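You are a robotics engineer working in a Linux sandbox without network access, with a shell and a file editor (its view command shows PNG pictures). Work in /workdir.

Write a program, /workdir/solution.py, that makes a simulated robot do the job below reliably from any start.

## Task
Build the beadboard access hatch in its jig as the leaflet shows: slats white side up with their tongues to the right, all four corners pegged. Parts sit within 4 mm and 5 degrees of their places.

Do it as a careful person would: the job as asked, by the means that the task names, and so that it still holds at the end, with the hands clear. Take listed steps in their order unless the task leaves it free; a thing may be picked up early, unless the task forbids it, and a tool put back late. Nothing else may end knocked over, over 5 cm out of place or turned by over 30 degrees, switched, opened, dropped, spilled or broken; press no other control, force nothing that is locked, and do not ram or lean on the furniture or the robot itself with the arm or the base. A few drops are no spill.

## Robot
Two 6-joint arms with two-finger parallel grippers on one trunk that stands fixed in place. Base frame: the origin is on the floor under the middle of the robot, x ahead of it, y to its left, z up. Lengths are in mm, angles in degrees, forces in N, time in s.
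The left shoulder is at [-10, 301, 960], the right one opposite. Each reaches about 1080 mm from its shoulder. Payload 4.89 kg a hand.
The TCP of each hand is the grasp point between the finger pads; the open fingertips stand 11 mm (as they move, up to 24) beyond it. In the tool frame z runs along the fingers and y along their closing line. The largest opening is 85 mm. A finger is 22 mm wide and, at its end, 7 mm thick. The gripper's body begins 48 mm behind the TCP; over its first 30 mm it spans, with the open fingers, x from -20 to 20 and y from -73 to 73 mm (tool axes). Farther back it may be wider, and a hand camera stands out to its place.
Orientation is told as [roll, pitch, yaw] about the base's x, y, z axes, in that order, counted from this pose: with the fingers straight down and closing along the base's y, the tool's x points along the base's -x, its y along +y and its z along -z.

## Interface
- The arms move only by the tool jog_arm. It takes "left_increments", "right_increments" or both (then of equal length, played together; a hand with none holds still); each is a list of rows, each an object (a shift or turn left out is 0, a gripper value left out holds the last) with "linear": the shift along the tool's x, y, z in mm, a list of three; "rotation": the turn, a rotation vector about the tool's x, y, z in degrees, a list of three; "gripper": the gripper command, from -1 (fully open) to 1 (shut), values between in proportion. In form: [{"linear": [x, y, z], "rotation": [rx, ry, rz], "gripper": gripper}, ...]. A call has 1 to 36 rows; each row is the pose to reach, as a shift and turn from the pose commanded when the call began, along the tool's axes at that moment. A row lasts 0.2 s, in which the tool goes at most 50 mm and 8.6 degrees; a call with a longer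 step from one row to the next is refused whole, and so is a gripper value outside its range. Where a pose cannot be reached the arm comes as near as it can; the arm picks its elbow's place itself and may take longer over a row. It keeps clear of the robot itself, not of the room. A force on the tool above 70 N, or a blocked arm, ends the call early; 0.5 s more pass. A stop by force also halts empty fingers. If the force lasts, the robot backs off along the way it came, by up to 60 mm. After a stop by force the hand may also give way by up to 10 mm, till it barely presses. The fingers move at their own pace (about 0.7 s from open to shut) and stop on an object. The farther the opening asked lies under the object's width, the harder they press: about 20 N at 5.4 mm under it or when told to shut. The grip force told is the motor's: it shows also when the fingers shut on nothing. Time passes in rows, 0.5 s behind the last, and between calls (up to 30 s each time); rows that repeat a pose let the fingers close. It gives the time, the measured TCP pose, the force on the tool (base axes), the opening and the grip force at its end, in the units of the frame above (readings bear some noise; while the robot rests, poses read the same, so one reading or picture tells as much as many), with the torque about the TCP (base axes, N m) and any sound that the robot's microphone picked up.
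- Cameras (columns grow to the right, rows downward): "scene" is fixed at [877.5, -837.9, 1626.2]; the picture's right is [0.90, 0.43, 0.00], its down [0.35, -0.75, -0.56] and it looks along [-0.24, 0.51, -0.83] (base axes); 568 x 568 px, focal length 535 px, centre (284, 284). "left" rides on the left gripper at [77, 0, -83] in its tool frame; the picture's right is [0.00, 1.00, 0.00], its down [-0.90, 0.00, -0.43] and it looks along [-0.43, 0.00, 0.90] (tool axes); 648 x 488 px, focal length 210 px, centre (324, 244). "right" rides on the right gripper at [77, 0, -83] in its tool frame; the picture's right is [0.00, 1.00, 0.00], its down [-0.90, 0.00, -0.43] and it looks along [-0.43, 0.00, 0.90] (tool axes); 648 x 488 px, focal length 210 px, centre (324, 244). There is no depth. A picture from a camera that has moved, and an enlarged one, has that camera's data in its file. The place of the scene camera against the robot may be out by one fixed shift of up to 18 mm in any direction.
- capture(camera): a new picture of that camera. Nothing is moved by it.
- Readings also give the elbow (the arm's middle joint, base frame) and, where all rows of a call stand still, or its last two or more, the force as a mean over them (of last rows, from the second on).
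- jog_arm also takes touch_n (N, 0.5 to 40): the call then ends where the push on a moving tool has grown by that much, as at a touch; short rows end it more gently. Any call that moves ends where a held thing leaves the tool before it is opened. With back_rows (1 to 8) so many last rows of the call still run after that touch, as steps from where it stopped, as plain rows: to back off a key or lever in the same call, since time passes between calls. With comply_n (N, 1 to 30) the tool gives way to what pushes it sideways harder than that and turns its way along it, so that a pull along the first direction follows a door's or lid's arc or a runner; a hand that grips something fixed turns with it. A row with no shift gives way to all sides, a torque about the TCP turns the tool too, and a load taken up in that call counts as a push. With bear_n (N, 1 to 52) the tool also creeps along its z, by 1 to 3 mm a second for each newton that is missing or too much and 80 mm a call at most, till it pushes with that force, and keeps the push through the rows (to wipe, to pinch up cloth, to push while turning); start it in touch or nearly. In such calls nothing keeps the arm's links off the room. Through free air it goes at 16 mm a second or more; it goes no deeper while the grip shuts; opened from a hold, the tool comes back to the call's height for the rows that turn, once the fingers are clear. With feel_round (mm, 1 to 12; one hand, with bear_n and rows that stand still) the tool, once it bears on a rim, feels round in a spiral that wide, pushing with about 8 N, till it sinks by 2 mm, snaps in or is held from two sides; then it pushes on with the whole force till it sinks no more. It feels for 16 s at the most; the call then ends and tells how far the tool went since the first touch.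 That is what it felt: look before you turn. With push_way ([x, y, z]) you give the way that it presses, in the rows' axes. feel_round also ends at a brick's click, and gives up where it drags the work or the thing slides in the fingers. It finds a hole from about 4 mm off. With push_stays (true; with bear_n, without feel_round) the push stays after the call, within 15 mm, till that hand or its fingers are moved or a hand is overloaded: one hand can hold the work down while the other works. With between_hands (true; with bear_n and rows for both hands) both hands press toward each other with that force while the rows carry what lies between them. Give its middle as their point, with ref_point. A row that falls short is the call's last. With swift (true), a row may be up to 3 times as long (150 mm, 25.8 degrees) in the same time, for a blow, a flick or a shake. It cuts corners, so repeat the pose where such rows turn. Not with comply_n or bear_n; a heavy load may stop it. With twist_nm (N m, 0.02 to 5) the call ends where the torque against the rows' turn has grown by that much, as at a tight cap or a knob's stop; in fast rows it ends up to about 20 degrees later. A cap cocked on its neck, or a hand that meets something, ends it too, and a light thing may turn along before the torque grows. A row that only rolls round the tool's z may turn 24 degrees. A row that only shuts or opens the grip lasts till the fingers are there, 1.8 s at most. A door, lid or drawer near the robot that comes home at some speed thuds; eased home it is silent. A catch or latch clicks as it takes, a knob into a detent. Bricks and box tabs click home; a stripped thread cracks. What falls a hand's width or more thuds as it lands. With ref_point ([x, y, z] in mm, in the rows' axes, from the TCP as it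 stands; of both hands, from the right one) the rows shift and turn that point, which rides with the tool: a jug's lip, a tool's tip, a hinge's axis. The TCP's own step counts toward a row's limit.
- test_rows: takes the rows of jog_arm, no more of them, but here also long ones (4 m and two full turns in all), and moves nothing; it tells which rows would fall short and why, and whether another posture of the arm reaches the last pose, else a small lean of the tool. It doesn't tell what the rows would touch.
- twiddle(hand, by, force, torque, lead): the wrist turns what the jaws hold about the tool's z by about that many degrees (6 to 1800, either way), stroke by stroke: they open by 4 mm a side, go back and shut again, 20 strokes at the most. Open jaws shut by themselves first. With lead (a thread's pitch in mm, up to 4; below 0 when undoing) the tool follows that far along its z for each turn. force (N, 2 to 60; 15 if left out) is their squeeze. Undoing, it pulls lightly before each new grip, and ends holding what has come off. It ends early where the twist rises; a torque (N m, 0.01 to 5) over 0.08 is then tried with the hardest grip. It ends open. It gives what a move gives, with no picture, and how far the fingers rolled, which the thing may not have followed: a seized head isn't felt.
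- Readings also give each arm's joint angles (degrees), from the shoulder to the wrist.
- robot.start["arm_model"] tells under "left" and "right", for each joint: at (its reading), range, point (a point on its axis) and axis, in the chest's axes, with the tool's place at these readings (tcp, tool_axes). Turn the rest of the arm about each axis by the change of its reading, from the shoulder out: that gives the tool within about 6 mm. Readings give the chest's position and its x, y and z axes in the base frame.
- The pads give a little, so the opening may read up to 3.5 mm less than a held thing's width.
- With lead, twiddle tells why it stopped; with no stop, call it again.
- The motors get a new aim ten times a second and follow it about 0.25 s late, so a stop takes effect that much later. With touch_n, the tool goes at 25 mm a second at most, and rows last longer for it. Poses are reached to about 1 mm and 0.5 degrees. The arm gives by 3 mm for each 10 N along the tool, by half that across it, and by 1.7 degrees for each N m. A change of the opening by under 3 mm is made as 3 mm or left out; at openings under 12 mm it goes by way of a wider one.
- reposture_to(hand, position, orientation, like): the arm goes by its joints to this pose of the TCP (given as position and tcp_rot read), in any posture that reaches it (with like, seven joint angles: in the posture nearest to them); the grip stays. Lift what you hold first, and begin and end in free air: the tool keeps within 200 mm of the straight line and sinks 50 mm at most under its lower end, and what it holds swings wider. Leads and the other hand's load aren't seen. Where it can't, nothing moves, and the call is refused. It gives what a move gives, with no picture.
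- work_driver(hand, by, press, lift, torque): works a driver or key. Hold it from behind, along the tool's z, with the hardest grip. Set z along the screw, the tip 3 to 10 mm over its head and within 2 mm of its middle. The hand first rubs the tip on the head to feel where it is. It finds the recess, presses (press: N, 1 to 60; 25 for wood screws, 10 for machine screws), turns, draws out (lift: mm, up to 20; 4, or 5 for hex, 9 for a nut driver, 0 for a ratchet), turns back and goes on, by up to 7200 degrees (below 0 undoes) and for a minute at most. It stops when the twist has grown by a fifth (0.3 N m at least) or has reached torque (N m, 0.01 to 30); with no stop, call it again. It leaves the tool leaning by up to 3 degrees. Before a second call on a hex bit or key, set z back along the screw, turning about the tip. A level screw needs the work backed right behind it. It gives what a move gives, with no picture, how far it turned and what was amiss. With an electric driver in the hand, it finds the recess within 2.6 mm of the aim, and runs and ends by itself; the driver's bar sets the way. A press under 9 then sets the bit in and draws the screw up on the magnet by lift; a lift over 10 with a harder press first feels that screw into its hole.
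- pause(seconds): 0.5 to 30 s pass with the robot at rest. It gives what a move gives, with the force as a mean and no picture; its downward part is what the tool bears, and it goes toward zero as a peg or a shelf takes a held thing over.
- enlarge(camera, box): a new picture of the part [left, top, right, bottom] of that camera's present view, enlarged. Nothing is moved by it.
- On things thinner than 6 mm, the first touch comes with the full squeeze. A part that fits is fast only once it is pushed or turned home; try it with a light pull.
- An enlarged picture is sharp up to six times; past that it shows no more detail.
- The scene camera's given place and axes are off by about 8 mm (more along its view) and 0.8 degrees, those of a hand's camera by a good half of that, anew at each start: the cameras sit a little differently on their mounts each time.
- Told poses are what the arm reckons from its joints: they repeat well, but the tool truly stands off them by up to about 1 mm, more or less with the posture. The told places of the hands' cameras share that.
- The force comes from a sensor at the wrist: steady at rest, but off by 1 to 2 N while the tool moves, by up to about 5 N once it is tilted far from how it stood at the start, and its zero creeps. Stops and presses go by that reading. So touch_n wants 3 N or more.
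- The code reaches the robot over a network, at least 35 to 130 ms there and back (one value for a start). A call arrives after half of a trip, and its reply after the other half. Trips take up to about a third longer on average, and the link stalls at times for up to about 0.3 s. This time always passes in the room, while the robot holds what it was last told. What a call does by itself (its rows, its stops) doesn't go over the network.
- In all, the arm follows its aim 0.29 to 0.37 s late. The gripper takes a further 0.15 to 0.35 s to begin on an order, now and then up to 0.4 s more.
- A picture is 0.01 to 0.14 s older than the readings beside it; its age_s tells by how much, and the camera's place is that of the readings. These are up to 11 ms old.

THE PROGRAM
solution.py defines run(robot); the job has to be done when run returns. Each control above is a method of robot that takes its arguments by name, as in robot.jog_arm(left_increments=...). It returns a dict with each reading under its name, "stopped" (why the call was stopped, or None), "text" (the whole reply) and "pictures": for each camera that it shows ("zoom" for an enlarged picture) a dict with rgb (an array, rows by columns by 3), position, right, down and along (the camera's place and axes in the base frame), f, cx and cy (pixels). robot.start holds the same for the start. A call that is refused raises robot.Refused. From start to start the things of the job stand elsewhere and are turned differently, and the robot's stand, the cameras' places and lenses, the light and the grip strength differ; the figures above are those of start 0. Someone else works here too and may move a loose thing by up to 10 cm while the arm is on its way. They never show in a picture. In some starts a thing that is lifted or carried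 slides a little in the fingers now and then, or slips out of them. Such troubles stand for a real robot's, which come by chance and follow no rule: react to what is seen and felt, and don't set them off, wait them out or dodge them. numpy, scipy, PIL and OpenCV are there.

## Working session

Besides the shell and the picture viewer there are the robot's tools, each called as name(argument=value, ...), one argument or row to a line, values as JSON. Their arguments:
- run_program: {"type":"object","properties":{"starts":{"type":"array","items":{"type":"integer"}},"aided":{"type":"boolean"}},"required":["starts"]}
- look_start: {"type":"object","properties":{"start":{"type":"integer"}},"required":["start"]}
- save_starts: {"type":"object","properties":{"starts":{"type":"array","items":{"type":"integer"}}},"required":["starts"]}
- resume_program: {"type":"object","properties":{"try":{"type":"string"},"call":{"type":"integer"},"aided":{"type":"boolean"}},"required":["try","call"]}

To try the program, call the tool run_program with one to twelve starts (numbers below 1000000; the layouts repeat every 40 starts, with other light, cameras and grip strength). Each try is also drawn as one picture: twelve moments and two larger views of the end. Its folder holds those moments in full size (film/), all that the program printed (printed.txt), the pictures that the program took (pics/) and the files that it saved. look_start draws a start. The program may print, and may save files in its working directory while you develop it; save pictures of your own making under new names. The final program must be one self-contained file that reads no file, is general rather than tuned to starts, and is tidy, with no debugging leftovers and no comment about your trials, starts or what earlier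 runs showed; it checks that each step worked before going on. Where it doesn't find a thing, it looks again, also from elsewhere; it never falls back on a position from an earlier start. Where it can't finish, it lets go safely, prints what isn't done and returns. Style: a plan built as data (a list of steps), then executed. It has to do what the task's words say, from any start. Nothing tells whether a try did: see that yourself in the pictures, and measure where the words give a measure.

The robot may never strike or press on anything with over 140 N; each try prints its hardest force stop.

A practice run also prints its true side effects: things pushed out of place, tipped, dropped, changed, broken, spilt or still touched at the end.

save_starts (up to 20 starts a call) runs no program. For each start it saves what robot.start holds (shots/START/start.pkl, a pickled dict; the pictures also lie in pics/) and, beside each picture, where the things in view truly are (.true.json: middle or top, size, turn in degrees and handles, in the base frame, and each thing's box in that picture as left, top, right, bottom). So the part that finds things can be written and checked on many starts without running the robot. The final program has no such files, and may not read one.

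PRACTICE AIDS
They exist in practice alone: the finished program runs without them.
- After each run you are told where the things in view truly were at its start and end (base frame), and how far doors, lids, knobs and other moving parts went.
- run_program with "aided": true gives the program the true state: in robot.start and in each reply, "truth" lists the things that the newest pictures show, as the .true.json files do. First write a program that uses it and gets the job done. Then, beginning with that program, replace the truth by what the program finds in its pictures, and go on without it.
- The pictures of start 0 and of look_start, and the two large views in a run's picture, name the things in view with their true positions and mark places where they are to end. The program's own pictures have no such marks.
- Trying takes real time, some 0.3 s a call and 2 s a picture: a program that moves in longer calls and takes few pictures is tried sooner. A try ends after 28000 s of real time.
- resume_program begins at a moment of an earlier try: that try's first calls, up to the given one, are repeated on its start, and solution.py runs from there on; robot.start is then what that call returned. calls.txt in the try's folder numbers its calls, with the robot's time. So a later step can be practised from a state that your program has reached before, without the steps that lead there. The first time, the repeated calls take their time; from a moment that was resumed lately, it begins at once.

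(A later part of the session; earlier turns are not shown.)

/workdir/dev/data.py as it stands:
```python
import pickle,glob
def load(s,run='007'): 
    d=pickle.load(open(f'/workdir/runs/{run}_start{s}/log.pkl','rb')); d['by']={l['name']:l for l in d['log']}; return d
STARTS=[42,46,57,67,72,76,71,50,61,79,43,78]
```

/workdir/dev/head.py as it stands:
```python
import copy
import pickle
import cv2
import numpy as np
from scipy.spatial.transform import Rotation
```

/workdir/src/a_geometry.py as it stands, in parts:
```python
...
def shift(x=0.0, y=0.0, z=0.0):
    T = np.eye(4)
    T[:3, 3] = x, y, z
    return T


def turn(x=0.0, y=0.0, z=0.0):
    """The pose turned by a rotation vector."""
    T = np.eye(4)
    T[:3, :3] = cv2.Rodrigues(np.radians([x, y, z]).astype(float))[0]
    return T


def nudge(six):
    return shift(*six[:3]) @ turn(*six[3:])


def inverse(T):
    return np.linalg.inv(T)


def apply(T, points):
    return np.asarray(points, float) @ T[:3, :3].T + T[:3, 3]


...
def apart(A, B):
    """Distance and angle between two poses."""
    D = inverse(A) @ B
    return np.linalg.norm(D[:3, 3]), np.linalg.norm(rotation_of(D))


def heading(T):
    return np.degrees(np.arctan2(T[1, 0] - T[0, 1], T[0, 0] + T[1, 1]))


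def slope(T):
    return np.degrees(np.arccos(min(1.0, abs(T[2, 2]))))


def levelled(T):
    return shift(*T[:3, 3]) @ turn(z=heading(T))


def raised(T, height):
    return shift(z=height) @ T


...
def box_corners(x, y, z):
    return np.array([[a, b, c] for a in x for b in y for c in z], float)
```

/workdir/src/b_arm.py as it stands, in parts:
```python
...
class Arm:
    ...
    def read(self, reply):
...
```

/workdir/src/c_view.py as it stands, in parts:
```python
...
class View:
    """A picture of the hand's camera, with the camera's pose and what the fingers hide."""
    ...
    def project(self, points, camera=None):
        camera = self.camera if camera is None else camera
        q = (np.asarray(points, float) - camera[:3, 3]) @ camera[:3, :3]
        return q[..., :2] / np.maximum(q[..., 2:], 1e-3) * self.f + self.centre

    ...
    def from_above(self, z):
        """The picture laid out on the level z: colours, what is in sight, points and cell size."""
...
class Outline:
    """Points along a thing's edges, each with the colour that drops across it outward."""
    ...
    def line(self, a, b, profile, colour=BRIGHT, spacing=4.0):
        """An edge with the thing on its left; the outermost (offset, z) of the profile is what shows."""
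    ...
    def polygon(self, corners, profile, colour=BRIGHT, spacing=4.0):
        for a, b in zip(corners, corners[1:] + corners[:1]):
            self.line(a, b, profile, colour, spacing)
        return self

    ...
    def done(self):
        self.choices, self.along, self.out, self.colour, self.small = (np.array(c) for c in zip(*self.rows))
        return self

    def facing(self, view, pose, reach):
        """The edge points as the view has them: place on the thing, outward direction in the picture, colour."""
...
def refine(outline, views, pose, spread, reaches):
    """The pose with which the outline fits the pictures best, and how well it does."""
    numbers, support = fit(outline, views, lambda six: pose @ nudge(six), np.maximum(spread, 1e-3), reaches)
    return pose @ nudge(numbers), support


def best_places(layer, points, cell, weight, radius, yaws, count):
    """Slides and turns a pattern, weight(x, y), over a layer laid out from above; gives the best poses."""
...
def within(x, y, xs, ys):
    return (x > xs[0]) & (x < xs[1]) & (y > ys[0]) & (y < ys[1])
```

View /tmp/m.png

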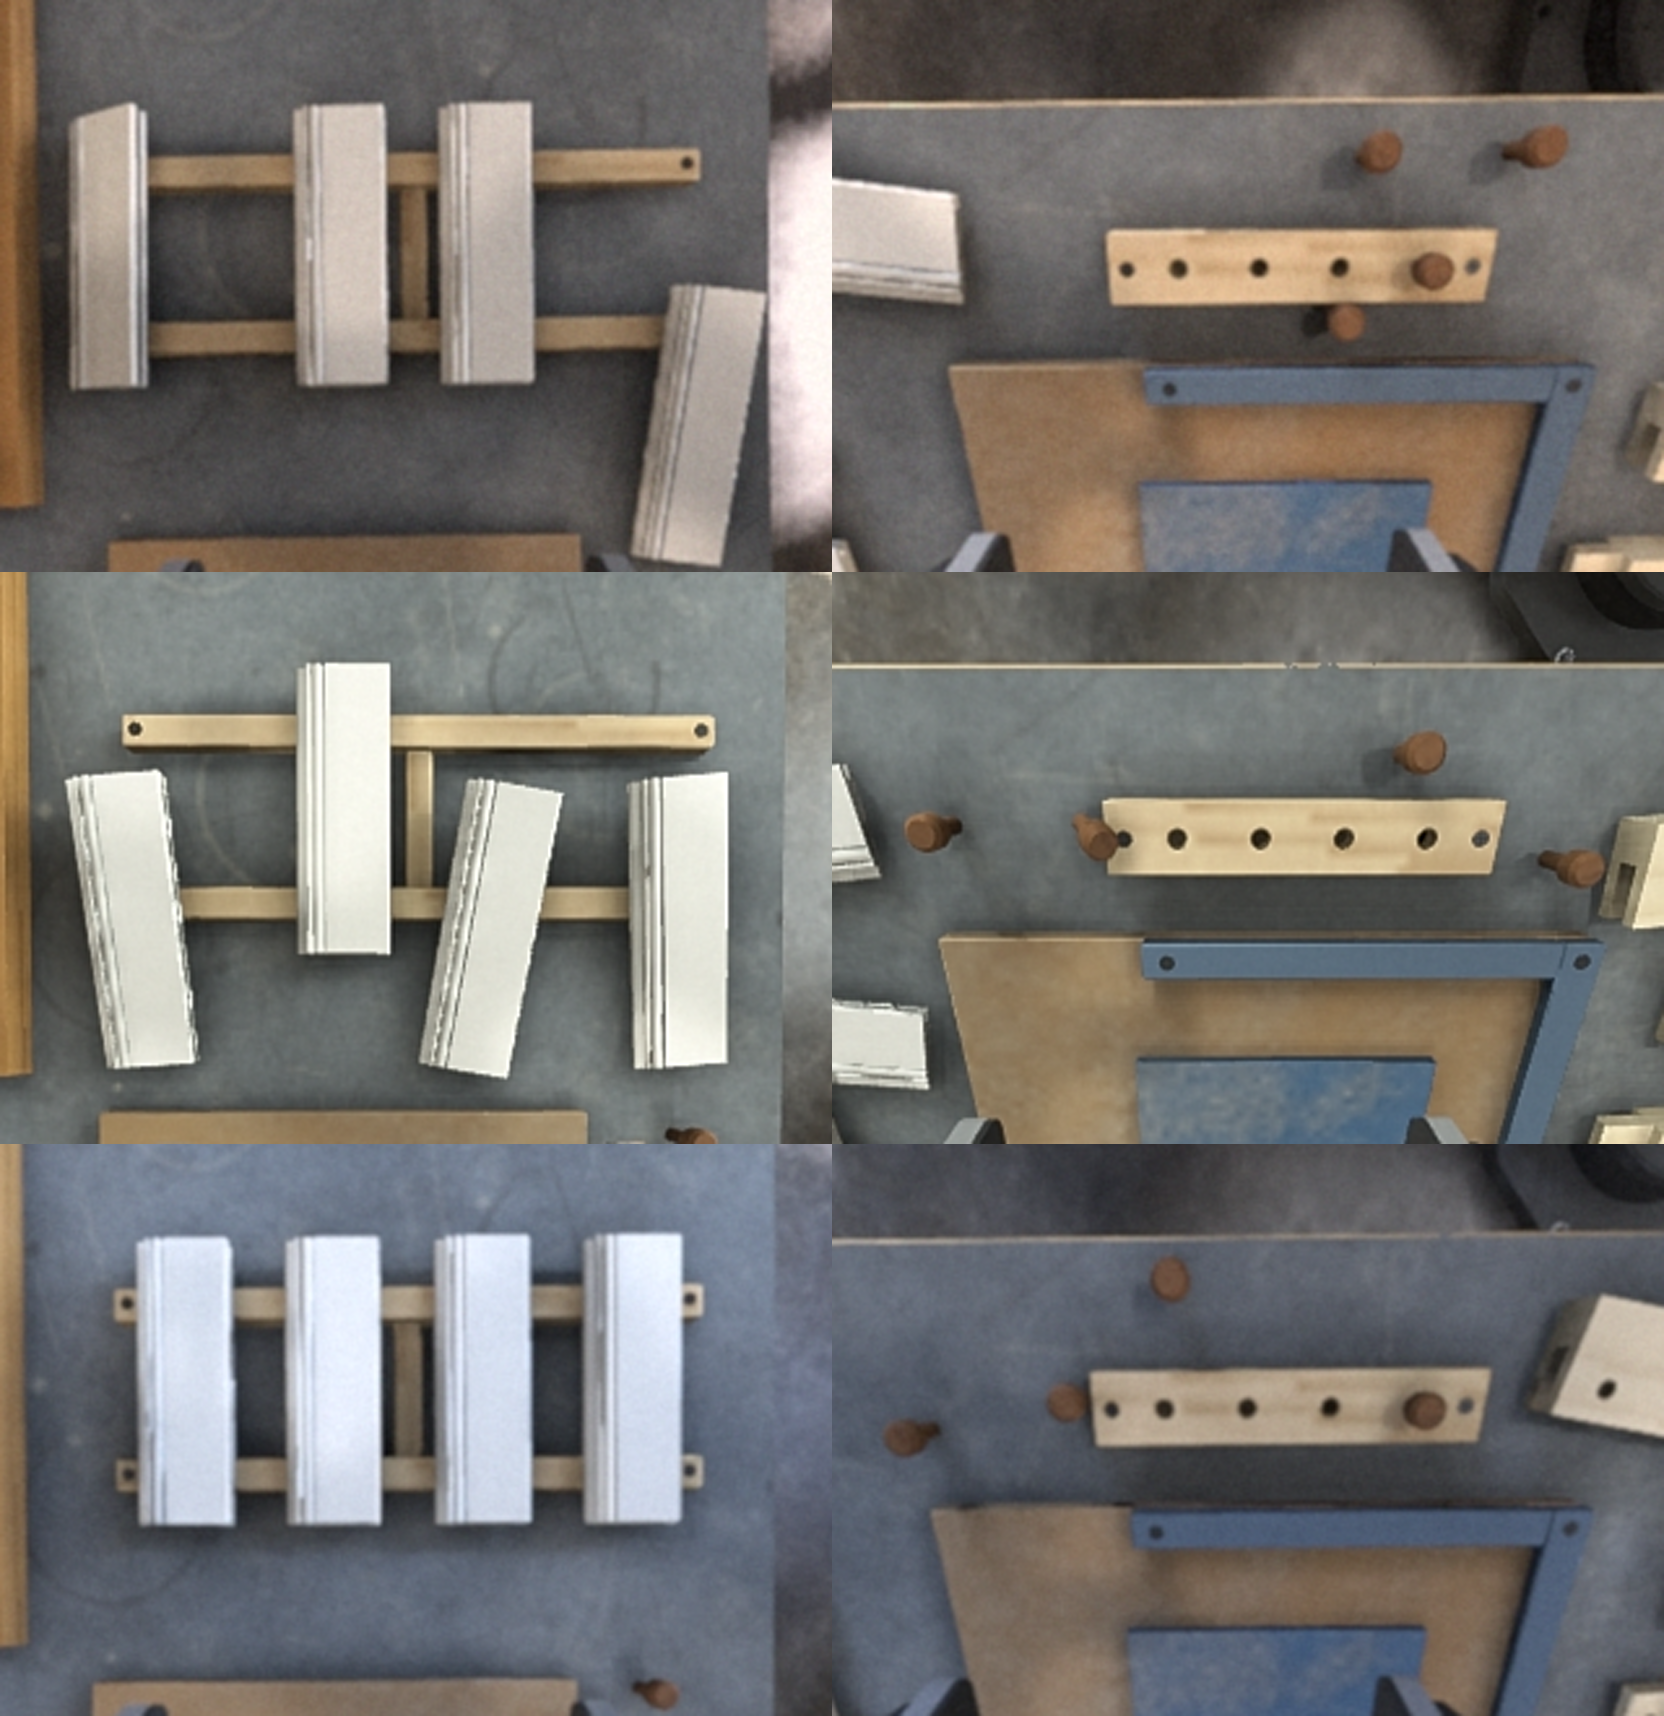

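```bash
cd /workdir && cat > src/d_things.py <<'E'
# ---------------------------------------------------------------- the things
# The jig's frame: the origin is on its floor at the middle of the left fence's inner face;
# x is the leaflet's right, y runs toward the leaflet.

BENCH, PLATE_TOP, FENCE_TOP = -12.0, 7.0, 10.0
FENCE_Y, FENCE_END, PLATE_X, PLATE_Y, BASE_END, BASE_Y = 110.2, 196.0, (46.1, 203.0), 63.4, 293.5, 127.3


def jig_outline():
    def chamfered(top):
        return [(0, top - 1), (-1, top), (0, 1)]

    outline = Outline()
    left, right = PLATE_X
    outline.polygon([(left, -PLATE_Y), (right, -PLATE_Y), (right, PLATE_Y), (left, PLATE_Y)], chamfered(PLATE_TOP), BLUE)
    for a, b in (((0, 8 - FENCE_Y), (0, FENCE_Y - 8)), ((FENCE_END, -FENCE_Y), (8, -FENCE_Y)),
                 ((8, FENCE_Y), (FENCE_END, FENCE_Y))):
        outline.line(a, b, chamfered(FENCE_TOP), BLUE)
    for a, b in ((2 - BASE_Y, -FENCE_Y), (FENCE_Y, BASE_Y - 2)):
        outline.line((FENCE_END, a), (FENCE_END, b), chamfered(FENCE_TOP), BLUE, 2.0)
    rim = [(FENCE_END + 8, -BASE_Y), (BASE_END, -BASE_Y), (BASE_END, BASE_Y), (FENCE_END + 8, BASE_Y)]
    for a, b in zip(rim, rim[1:]):
        outline.line(a, b, [(0, -1), (-1, 0), (0, -11)], -BLUE)
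    for centre in box_corners((-9.8, 184.1), (-118.3, 118.3), (10.3,)):
        outline.hole(centre, 3.35, BLUE)
    return outline.done()


JIG = jig_outline()


class Shape:
    """A kind of board. Its frame: the origin under its middle, x along it, the groove or tongue at -y."""

    def __init__(self, name, size, outline, marks, grip_height, rests):
        self.name, self.size, self.outline = name, size, outline.done()
        self.marks, self.grip_height, self.rests = np.array(marks, float), grip_height, rests

    def box(self, pose, margin=0.0):
        x, y, z = self.size
        return apply(pose, box_corners((-x / 2 - margin, x / 2 + margin), (-y / 2 - margin, y / 2 + margin),
                                       (0, z + margin)))

    def marked(self, view, pose):
        """How much darker the thing's holes or bead lines are than the same places across its middle."""
        (dark, seen), (light, also) = (view.colours(apply(pose, self.marks[:, k])) for k in (0, 1))
        seen &= also
        return 1 - dark[seen].sum() / light[seen].sum() if seen.any() else 0.0


def stile_shape():
    outline = Outline().polygon([(-110, -22.5), (110, -22.5), (110, 22.5), (-110, 22.5)], [(0, 24), (0, 0)])
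    holes = [(x, -9.5, 24) for x in (-91.5, 91.5)]
    for hole in holes:
        outline.hole(np.array(hole), 4.2)
    return Shape("stile", (220, 45, 24), outline, [(hole, np.add(hole, (0, 19, 0))) for hole in holes], 13.0, (BENCH, 0))


def rail_shape():
    body, tenon = [(0, 24), (0, 0)], [(0, 17), (0, 7)]
    outline = Outline().line((-80, -22.5), (80, -22.5), body).line((80, 22.5), (-80, 22.5), body)
    outline.line((80, -14.5), (105, -14.5), tenon).line((105, 22.5), (80, 22.5), tenon)
    outline.line((-105, -14.5), (-80, -14.5), tenon).line((-80, 22.5), (-105, 22.5), tenon)
    tip = [(0, 16), (-1, 17), (0, 8)]
    outline.line((106, -14.5), (106, 22.5), tip, spacing=3.0).line((-106, 22.5), (-106, -14.5), tip, spacing=3.0)
    outline.line((80, -22.5), (80, -14.5), body).line((-80, -14.5), (-80, -22.5), body)
    holes = [(x, 4, 17) for x in (-93, 93)]
    for hole in holes:
        outline.hole(np.array(hole), 4.3)
    return Shape("rail", (212, 45, 24), outline, [(hole, np.add(hole, (0, -12, 0))) for hole in holes], 13.0, (BENCH, 0))


def slat_shape():
    end = [(0, 10), (0, 0)]
    outline = Outline().line((-72.5, -23.5), (72.5, -23.5), [(0, 6.3), (0, 3.5), (-5, 0)])
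    outline.line((72.5, 23.5), (-72.5, 23.5), [(0, 9.2), (-0.8, 10), (0, 0.8)])
    outline.line((72.5, -17), (72.5, 23), end, spacing=2.0).line((-72.5, 23), (-72.5, -17), end, spacing=2.0)
    beads = [((x, -y, 10), (x, y, 10)) for x in range(-60, 61, 6) for y in (9.5, 15.5, 18.5)]
    return Shape("slat", (145, 47, 10), outline, beads, 1.5, (BENCH + 10, BENCH + 3, PLATE_TOP))


STILE, RAIL, SLAT = stile_shape(), rail_shape(), slat_shape()


# ---------------------------------------------------------------- finding things in a picture

def jig_in(view, z):
    """The jig's pose, told by its blue plate and fences with the brown floor between them."""
    def pattern(x, y):
        x = x + 125
        blue = within(x, y, (52, 197), (-57, 57)) | within(x, y, (-16, FENCE_END), (-127, 127))\
            & ~within(x, y, (0, 300), (-FENCE_Y, FENCE_Y))
        floor = within(x, y, (5, BASE_END), (-105, 105)) & ~within(x, y, (42, 207), (-68, 68))
        return blue * 1.0 - floor

    colours, seen, points, cell = view.from_above(z)
    layer = seen * (colours @ BLUE / (colours @ BRIGHT + 20)).clip(-0.4, 0.4)
    found = []
    for pose in best_places(layer, points, cell, pattern, 200, np.arange(0, 360, 6), 3):
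        pose = pose @ shift(x=-125)
        found.append(refine(JIG, [view], pose, (15, 15, 10, 0.5, 0.5, 4), (16, 10, 6, 4)))
    pose, support = max(found, key=lambda f: f[1], default=(None, 0.0))
    return levelled(pose) if support > 0.55 else None


def read_board(view, shapes, rough, spread=(8, 5, 4, 4, 4, 5), reaches=(9, 5, 3, 2)):
    """Which of these shapes lies about there, and which way round: shape, pose and merit."""
    found = []
    for shape in shapes:
        for yaw in (0, 180):
            pose, support = refine(shape.outline, [view], rough @ turn(z=yaw), spread, reaches)
            found.append((shape, pose, support, shape.marked(view, pose)))
    return max(found, key=lambda f: f[2] + 2 * f[3])


def boards_in(view, shapes, allowed):
    """The boards of these like-sized shapes that a picture shows at allowed places, as (shape, pose)."""
    length, width, height = shapes[0].size

    def pattern(x, y):
        board = within(x, y, (6 - length / 2, length / 2 - 6), (4 - width / 2, width / 2 - 4))
        near = within(x, y, (-4 - length / 2, length / 2 + 4), (-6 - width / 2, width / 2 + 6))
        return board * 1.0 - (within(x, y, (-24 - length / 2, length / 2 + 24), (-16 - width / 2, width / 2 + 16)) & ~near)

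    colours, seen, points, cell = view.from_above(shapes[0].rests[0] + height)
    layer = colours.min(2) if SLAT in shapes else colours @ BRIGHT
    seen &= allowed(points[..., 0], points[..., 1])
    if not seen.any():
        return []
    layer = np.where(seen, layer, np.median(layer[seen]))
    found = []
    for rough in best_places(layer, points, cell, pattern, length / 2 + 30, np.arange(0, 180, 4), 7):
        shape, pose, support, marked = read_board(view, shapes, raised(rough, -height))
        fresh = all(apart(pose, other)[0] > 25 for _, other, _, _ in found)
        if support > 0.0 and fresh:
            found.append((shape, pose, support, marked))
    return found
E
cat > dev/env.py <<'E'
import sys,glob,time; sys.path.insert(0,'/workdir/dev')
from data import *
for f in ['/workdir/dev/head.py']+sorted(glob.glob('/workdir/src/[a-z]_*.py')): exec(compile(open(f).read(),f,'exec'))
np.set_printoptions(precision=2,suppress=True,linewidth=200)
def draw(view,items,scale=2,show_mask=True):
    im=view.rgb.copy()
    if show_mask: im[view.clear<0.5]=im[view.clear<0.5]*0.6+[50,0,50]
    im=cv2.resize(im.clip(0,255).astype(np.uint8),None,fx=scale,fy=scale,interpolation=cv2.INTER_CUBIC)
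    for o,pose,*c in items:
        p=o.facing(view,pose,1)[0] if hasattr(o,'facing') else o
        for q in view.project(apply(pose,p)): cv2.circle(im,tuple(np.round((q*scale-0.5).clip(-999,9999)*16).astype(int).tolist()),16,c[0] if c else (255,0,0),-1,cv2.LINE_AA,4)
    return im
def save(ims,cols=2,path='/tmp/m.png'):
    ims=list(ims)
    while len(ims)%cols: ims.append(np.zeros_like(ims[0]))
    cv2.imwrite(path,np.vstack([np.hstack(ims[k:k+cols]) for k in range(0,len(ims),cols)])[...,::-1])
def calibrated(s):
    d=load(s); l=d['by']['survey']; v=View(l['pic'],l['tool'],85)
    J=jig_in(v,752)
    mk=lambda n,J,m=np.eye(4): View(d['by'][n]['pic'],inverse(J)@d['by'][n]['tool'],85,J,m)
    V=[mk(n,J) for n in ['cal0','cal1','cal2','cal3']]
    x,sup=fit(JIG,V,lambda x:shift(*x[:3])@turn(z=x[3]),[20,20,10,3,6,6,6,1,1,1],[14,8,4,3,2,1.5],mount=lambda x:nudge(x[4:]))
    J=J@shift(*x[:3])@turn(z=x[3])
    return d,J,x,sup,{n:mk(n,J,nudge(x[4:])) for n in d['by']}
E
cat > dev/t1.py <<'E'
from env import *
for s in STARTS:
    t=time.time(); d,J,x,sup,V=calibrated(s); e=inverse(d['J'])@J
    print(s,x,round(sup,2),e[:3,3],round(heading(e),2),round(time.time()-t,1))
    for name,shapes,key,allowed in (('bars',[STILE,RAIL],('stile','rail'),lambda x,y:x<-10),('slats',[SLAT],('slat',),lambda x,y:x>240)):
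        t=time.time(); F=boards_in(V[name],shapes,allowed)
        tr={tuple(t['centre']):t for l in d['log'] for t in l['truth'] if t['name'].split()[-1] in key}.values()
        for sh,pose,sup,m in F:
            c=apply(J@pose,[0,0,sh.size[2]/2]); b=min(tr,key=lambda t:np.linalg.norm(c-t['centre']))
            e=J[:3,:3].T@(c-b['centre'])
            ok=np.linalg.norm(e)<12
            if not ok and sup<0.45: continue
            print('   ',sh.name,'%.2f %.2f'%(sup,m),*((b['name'].split()[-1],e.round(1),'dyaw %.1f'%((heading(J@pose)-b['yaw']+180)%360-180),'tilt %.1f/%d'%(slope(pose),b['tilt'])) if ok else ('FALSE',pose[:3,3])))
E
cd dev && python3 t1.py
```

```text
42 [ 0.97  3.66  6.64 -0.81  1.6   3.11 -5.89 -0.07 -0.09  0.84] 0.95 [ 2.04 -1.16 -0.39] -0.1 0.6
    rail 0.87 0.74 rail [-0.1 -0.1  3.4] dyaw 179.6 tilt 2.2/0
    stile 0.89 0.69 stile [-1.  -2.5 -3.3] dyaw 90.3 tilt 8.1/0
    stile 0.73 0.72 stile [-0.5  0.4  0.4] dyaw 90.0 tilt 1.5/0
    rail 0.76 0.73 rail [-0.1 -0.  -0.7] dyaw -179.7 tilt 0.4/0
    slat 0.70 0.11 FALSE [529.42 220.63   0.19]
    slat 0.97 0.18 slat [-0.7 -1.4  2.6] dyaw 90.0 tilt 3.3/0
    slat 1.00 0.12 slat [-0.2  0.   2.1] dyaw 89.3 tilt 3.0/0
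46 [ 0.42  5.32  0.1  -0.36  4.4   1.    0.34 -0.22 -0.19  0.31] 0.97 [ 2.44 -1.29  1.05] -0.06 0.5
    stile 0.87 0.74 stile [-0.1 -2.2 -0.7] dyaw 89.7 tilt 7.8/0
    rail 0.85 0.83 rail [0.6 0.5 4.4] dyaw 179.8 tilt 2.3/0
    stile 0.84 0.73 stile [0.8 0.6 2.1] dyaw 89.1 tilt 2.4/0
    rail 0.88 0.71 rail [ 0.2 -0.6  1.9] dyaw -180.0 tilt 2.1/0
    slat 0.68 0.03 FALSE [529.24 221.42  -0.15]
    slat 1.00 0.15 slat [ 0.3 -1.2  2.7] dyaw 90.1 tilt 2.8/0
    slat 0.88 0.15 slat [-0.4 -1.5  0.9] dyaw 90.3 tilt 1.3/0
    slat 1.00 0.18 slat [-0.5 -0.6  2.8] dyaw 89.7 tilt 2.8/0
57 [ 1.11  4.56 -3.19 -0.11  1.3  -0.51  3.64 -0.37 -0.02  0.15] 0.94 [ 2.92 -1.02  1.37] -0.23 0.5
    stile 0.90 0.80 stile [ 0.1 -1.5 -0.5] dyaw 90.4 tilt 9.0/0
    rail 0.90 0.91 rail [1.1 0.4 1.4] dyaw -180.0 tilt 2.5/0
    stile 0.76 0.78 stile [-0.2  1.   2.1] dyaw 89.5 tilt 2.0/0
    rail 0.91 0.85 rail [1.5 0.1 1.6] dyaw 179.8 tilt 1.8/0
    slat 0.60 0.04 FALSE [530.78 222.18   0.07]
    slat 1.00 0.29 slat [ 0.4 -1.   3.7] dyaw 89.4 tilt 3.0/0
    slat 0.58 0.09 FALSE [256.27 274.66  -1.07]
    slat 1.00 0.28 slat [ 0.5 -1.2  3.7] dyaw 90.0 tilt 3.1/0
    slat 0.96 0.13 slat [ 1.5 -2.7  2.2] dyaw 90.6 tilt 3.1/0
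67 [ 4.75  2.01 -7.32 -0.18 -4.65  1.4   8.01  0.28  0.3   0.31] 0.91 [ 1.22 -0.63  1.67] -0.05 0.5
    stile 0.87 0.78 stile [-2.6 -1.9 -1. ] dyaw 90.3 tilt 8.6/0
    rail 0.88 0.90 rail [-1.6  0.4  4. ] dyaw 179.5 tilt 2.4/0
    stile 0.82 0.84 stile [-1.4  0.9  2.4] dyaw 90.3 tilt 2.7/0
    rail 0.96 0.77 rail [-2.  -0.5  3.2] dyaw -179.9 tilt 2.0/0
    slat 0.60 0.04 FALSE [533.4  222.57   0.1 ]
    slat 1.00 0.14 slat [-0.9  0.3  4.9] dyaw 90.3 tilt 3.4/0
    slat 1.00 0.28 slat [-0.3  0.4  3.6] dyaw 89.3 tilt 3.3/0
    slat 1.00 0.33 slat [0.6 0.5 0.2] dyaw 89.3 tilt 2.0/0
    slat 0.99 0.09 slat [ 0.7  2.2 -2.1] dyaw 89.8 tilt 2.8/0
72 [ 5.72  5.38  0.98 -0.21  1.42  1.59  1.28 -0.79 -0.33  0.09] 0.98 [ 2.55 -0.73  0.84] -0.26 0.5
    stile 0.51 0.76 stile [-0.3 -1.9 -0.6] dyaw 91.1 tilt 4.0/0
    stile 0.86 0.82 stile [-0.   0.6  0.2] dyaw 90.1 tilt 1.5/0
    rail 0.98 0.88 rail [0.8 0.4 1.6] dyaw 179.4 tilt 1.4/0
    rail 0.87 0.83 rail [ 1.   0.  -0.8] dyaw 179.4 tilt 0.4/0
    stile 0.45 0.14 FALSE [-187.96  298.57  -10.7 ]
    slat 0.70 0.00 FALSE [530.64 224.07  -0.86]
    slat 1.00 0.26 slat [ 0.7 -0.9  2.8] dyaw 90.0 tilt 3.4/0
    slat 0.54 0.05 FALSE [ 402.53 -300.21   -1.52]
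    slat 1.00 0.25 slat [1.1 0.  1. ] dyaw 89.5 tilt 1.9/0
    slat 0.90 0.20 slat [ 2.3 -0.3 -0.5] dyaw 90.1 tilt 1.1/0
    slat 1.00 0.31 slat [ 0.6 -0.3 -0.8] dyaw 89.4 tilt 0.8/0
76 [ 2.64  5.15 -1.01 -0.42 -0.2   1.11  1.65 -0.24  0.1   0.5 ] 0.93 [ 1.86 -0.11  0.28] -0.24 0.6
    stile 0.93 0.73 stile [-1.4 -1.7 -1.9] dyaw 90.0 tilt 10.0/0
    rail 0.97 0.90 rail [-0.8  0.6  1.7] dyaw 179.9 tilt 1.7/0
    stile 0.70 0.81 stile [-1.8  1.6  0.8] dyaw 89.5 tilt 1.7/0
    rail 0.72 0.87 rail [-0.5  0.9 -1. ] dyaw 179.7 tilt 1.8/0
    slat 0.59 0.02 FALSE [532.01 223.23  -0.76]
    slat 1.00 0.15 slat [0.6 0.1 0.3] dyaw 89.9 tilt 1.9/0
    slat 1.00 0.30 slat [-0.4  1.   1.3] dyaw 88.8 tilt 3.5/7
    slat 0.96 0.20 slat [ 0.2 -1.2  2.1] dyaw 90.9 tilt 4.6/7
    slat 0.99 0.25 slat [-1.1  0.6  0.3] dyaw 89.4 tilt 5.3/7
71 [-2.09  3.78  2.6  -0.6   2.26  1.36 -3.27 -0.04  0.03  0.67] 0.99 [ 2.84 -1.22  0.11] -0.52 0.5
    stile 0.89 0.83 stile [ 0.7 -3.6 -2.5] dyaw 90.1 tilt 10.9/0
    stile 0.84 0.89 stile [-1.  -1.1  0.4] dyaw 89.6 tilt 1.0/0
    rail 1.00 0.84 rail [ 0.8 -0.6  0.5] dyaw 179.5 tilt 1.0/0
    rail 0.86 0.80 rail [ 2.1 -1.3 -0.5] dyaw 179.6 tilt 0.2/0
    slat 0.69 0.10 FALSE [531.98 223.3   -2.64]
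    slat 1.00 0.23 slat [ 1.1 -2.3 -0.1] dyaw 88.8 tilt 2.0/0
    slat 1.00 0.20 slat [ 1.3 -2.9  1.4] dyaw 89.6 tilt 1.6/0
    slat 0.99 0.38 slat [ 1.  -2.6 -1.6] dyaw 89.3 tilt 1.1/0
    slat 0.79 0.30 slat [ 2.6 -2.8  1.8] dyaw 90.9 tilt 3.4/7
50 [-0.07  9.16  0.74 -0.35  6.91  4.37 -0.77 -0.01 -0.1   0.33] 0.85 [ 1.9  -0.96  1.66] 0.07 0.5
    stile 0.87 0.72 stile [-1.  -1.3  0.5] dyaw 90.4 tilt 9.1/0
    rail 0.76 0.70 rail [ 0.6 -0.3  4.3] dyaw 180.0 tilt 2.6/0
    stile 0.56 0.02 stile [-9.8  3.6  3.8] dyaw -91.3 tilt 2.1/0
    stile 0.65 0.02 rail [-8.9  1.6  0.8] dyaw -179.7 tilt 4.8/0
    stile 0.46 0.03 FALSE [-116.21  -85.55  -14.65]
    slat 0.60 0.02 FALSE [532.24 221.07   0.07]
    slat 0.91 0.12 slat [-0.5 -0.7  4.1] dyaw 90.2 tilt 2.9/0
    slat 1.00 0.15 slat [-0.4  0.1  5. ] dyaw 89.6 tilt 3.2/0
    slat 0.91 0.11 slat [ 0.2 -1.   1.5] dyaw 90.7 tilt 1.5/0
    slat 1.00 0.26 slat [0.2 0.7 1.5] dyaw 89.3 tilt 2.2/0
61 [ -0.59   8.13 -13.64  -0.47   4.25  -0.72  14.31   0.14  -0.06   0.53] 0.97 [2.78 0.42 0.08] -0.91 0.6
    rail 0.88 0.85 rail [0.9 0.1 0.6] dyaw 179.6 tilt 2.7/0
    stile 0.85 0.74 stile [-0.2 -0.8 -3.1] dyaw 89.1 tilt 13.3/0
    rail 0.88 0.75 rail [ 1.2 -0.5  1.6] dyaw 178.9 tilt 2.0/0
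    stile 0.66 0.70 stile [-2.5  1.3  2.3] dyaw 88.5 tilt 1.3/0
    slat 0.62 0.04 FALSE [530.63 226.24   1.16]
    slat 1.00 0.22 slat [ 0.2 -2.1  1.4] dyaw 89.3 tilt 2.1/0
    slat 1.00 0.25 slat [ 0.2 -1.3  1.3] dyaw 88.6 tilt 2.3/0
    slat 0.98 0.15 slat [ 2.5 -3.1  2.4] dyaw 90.9 tilt 4.4/7
    slat 0.64 0.18 FALSE [ 600.49 -346.28    0.64]
    slat 0.98 0.27 slat [-1.9 -0.1 -0.6] dyaw 89.2 tilt 4.4/5
79 [ 1.33  0.5   3.68 -0.03 -0.69  1.34 -4.   -0.11 -0.01  0.08] 0.91 [ 1.9  -1.57  1.32] -0.02 0.6
    stile 0.86 0.63 stile [-0.8 -2.7 -1.1] dyaw 90.1 tilt 8.9/0
    stile 0.65 0.55 stile [-0.9 -0.2  2.1] dyaw 89.9 tilt 0.8/0
    rail 0.71 0.68 rail [ 0.4 -0.1  3. ] dyaw -179.9 tilt 2.3/0
    rail 0.79 0.63 rail [ 0.2 -0.1  1.5] dyaw 179.9 tilt 0.6/0
    stile 0.45 0.13 FALSE [-30.93 575.78 -12.54]
    slat 0.58 0.10 FALSE [534.58 219.36  -1.92]
    slat 1.00 0.16 slat [-1.  -0.7  3.7] dyaw 90.0 tilt 2.5/0
    slat 0.96 0.20 slat [-0.8 -0.6  3.7] dyaw 89.3 tilt 2.9/0
    slat 0.96 0.19 slat [-0.8 -0.8  2.5] dyaw 90.6 tilt 5.4/7
    slat 1.00 0.26 slat [0.1 0.1 0.8] dyaw 89.3 tilt 2.1/0
43 [ 6.03 -2.66  3.45  0.26 -3.86  4.05 -3.61 -0.   -0.29 -0.45] 0.97 [ 2.58 -1.62  1.11] -0.1 0.5
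    stile 1.00 0.94 stile [0.4 0.3 1.4] dyaw 89.5 tilt 1.8/0
    stile 0.90 0.75 stile [-0.3  0.1  0.6] dyaw 90.2 tilt 0.6/0
    rail 1.00 0.90 rail [ 0.3 -0.1  0.7] dyaw -179.7 tilt 0.2/0
    rail 1.00 0.82 rail [ 0.3  0.2 -0.4] dyaw 179.9 tilt 1.7/0
    slat 0.64 0.05 FALSE [529.81 221.19  -0.59]
    slat 1.00 0.29 slat [ 1.  -0.9  0.8] dyaw 90.0 tilt 2.2/0
    slat 0.99 0.29 slat [ 1.7 -1.2 -0.8] dyaw 90.4 tilt 1.4/0
    slat 0.99 0.32 slat [ 1.  -1.2  0.9] dyaw 89.4 tilt 2.4/0
    slat 1.00 0.30 slat [-0.1 -0.8  1.1] dyaw 89.1 tilt 4.8/6
78 [-1.52 -0.8  -0.55 -0.74  0.9  -2.13 -2.33  0.07 -0.34  0.66] 0.99 [ 2.79 -0.66 -0.64] -0.45 0.5
    stile 0.93 0.89 stile [-0.2  0.3 -0.7] dyaw 89.8 tilt 0.9/0
    stile 0.96 0.95 stile [ 0.6  0.2 -0.1] dyaw 89.0 tilt 1.8/0
    rail 0.99 0.92 rail [ 1.4 -0.8 -1.8] dyaw 180.0 tilt 0.6/0
    rail 0.85 0.89 rail [ 2.1 -0.8 -1. ] dyaw 179.6 tilt 0.6/0
    slat 0.61 0.01 FALSE [533.06 220.66  -0.92]
    slat 0.90 0.35 slat [ 1.9 -1.  -0.4] dyaw 88.8 tilt 2.8/0
    slat 0.68 0.07 slat [ 1.8 -6.5 -1.5] dyaw -90.0 tilt 2.2/0
    slat 0.56 0.10 slat [ 2.8 -8.6 -1.4] dyaw -91.5 tilt 2.2/0
    slat 0.84 0.29 slat [ 0.7 -1.5 -1.9] dyaw 89.5 tilt 2.0/0
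```

```bash
cd /workdir/dev && cat > t2.py <<'E'
from env import *
ims=[]
for s,name in [(50,'bars'),(42,'bars'),(78,'slats'),(42,'slats')]:
    d,J,x,sup,V=calibrated(s)
    shapes,allowed={'bars':([STILE,RAIL],lambda x,y:x<-10),'slats':([SLAT],lambda x,y:x>240)}[name]
    F=boards_in(V[name],shapes,allowed)
    im=draw(V[name],[(sh.outline,p) for sh,p,_,_ in F],3)
    ims.append(im[150:900,450:1450])
save(ims)
E
python3 t2.py
```

```text
(no output)
```

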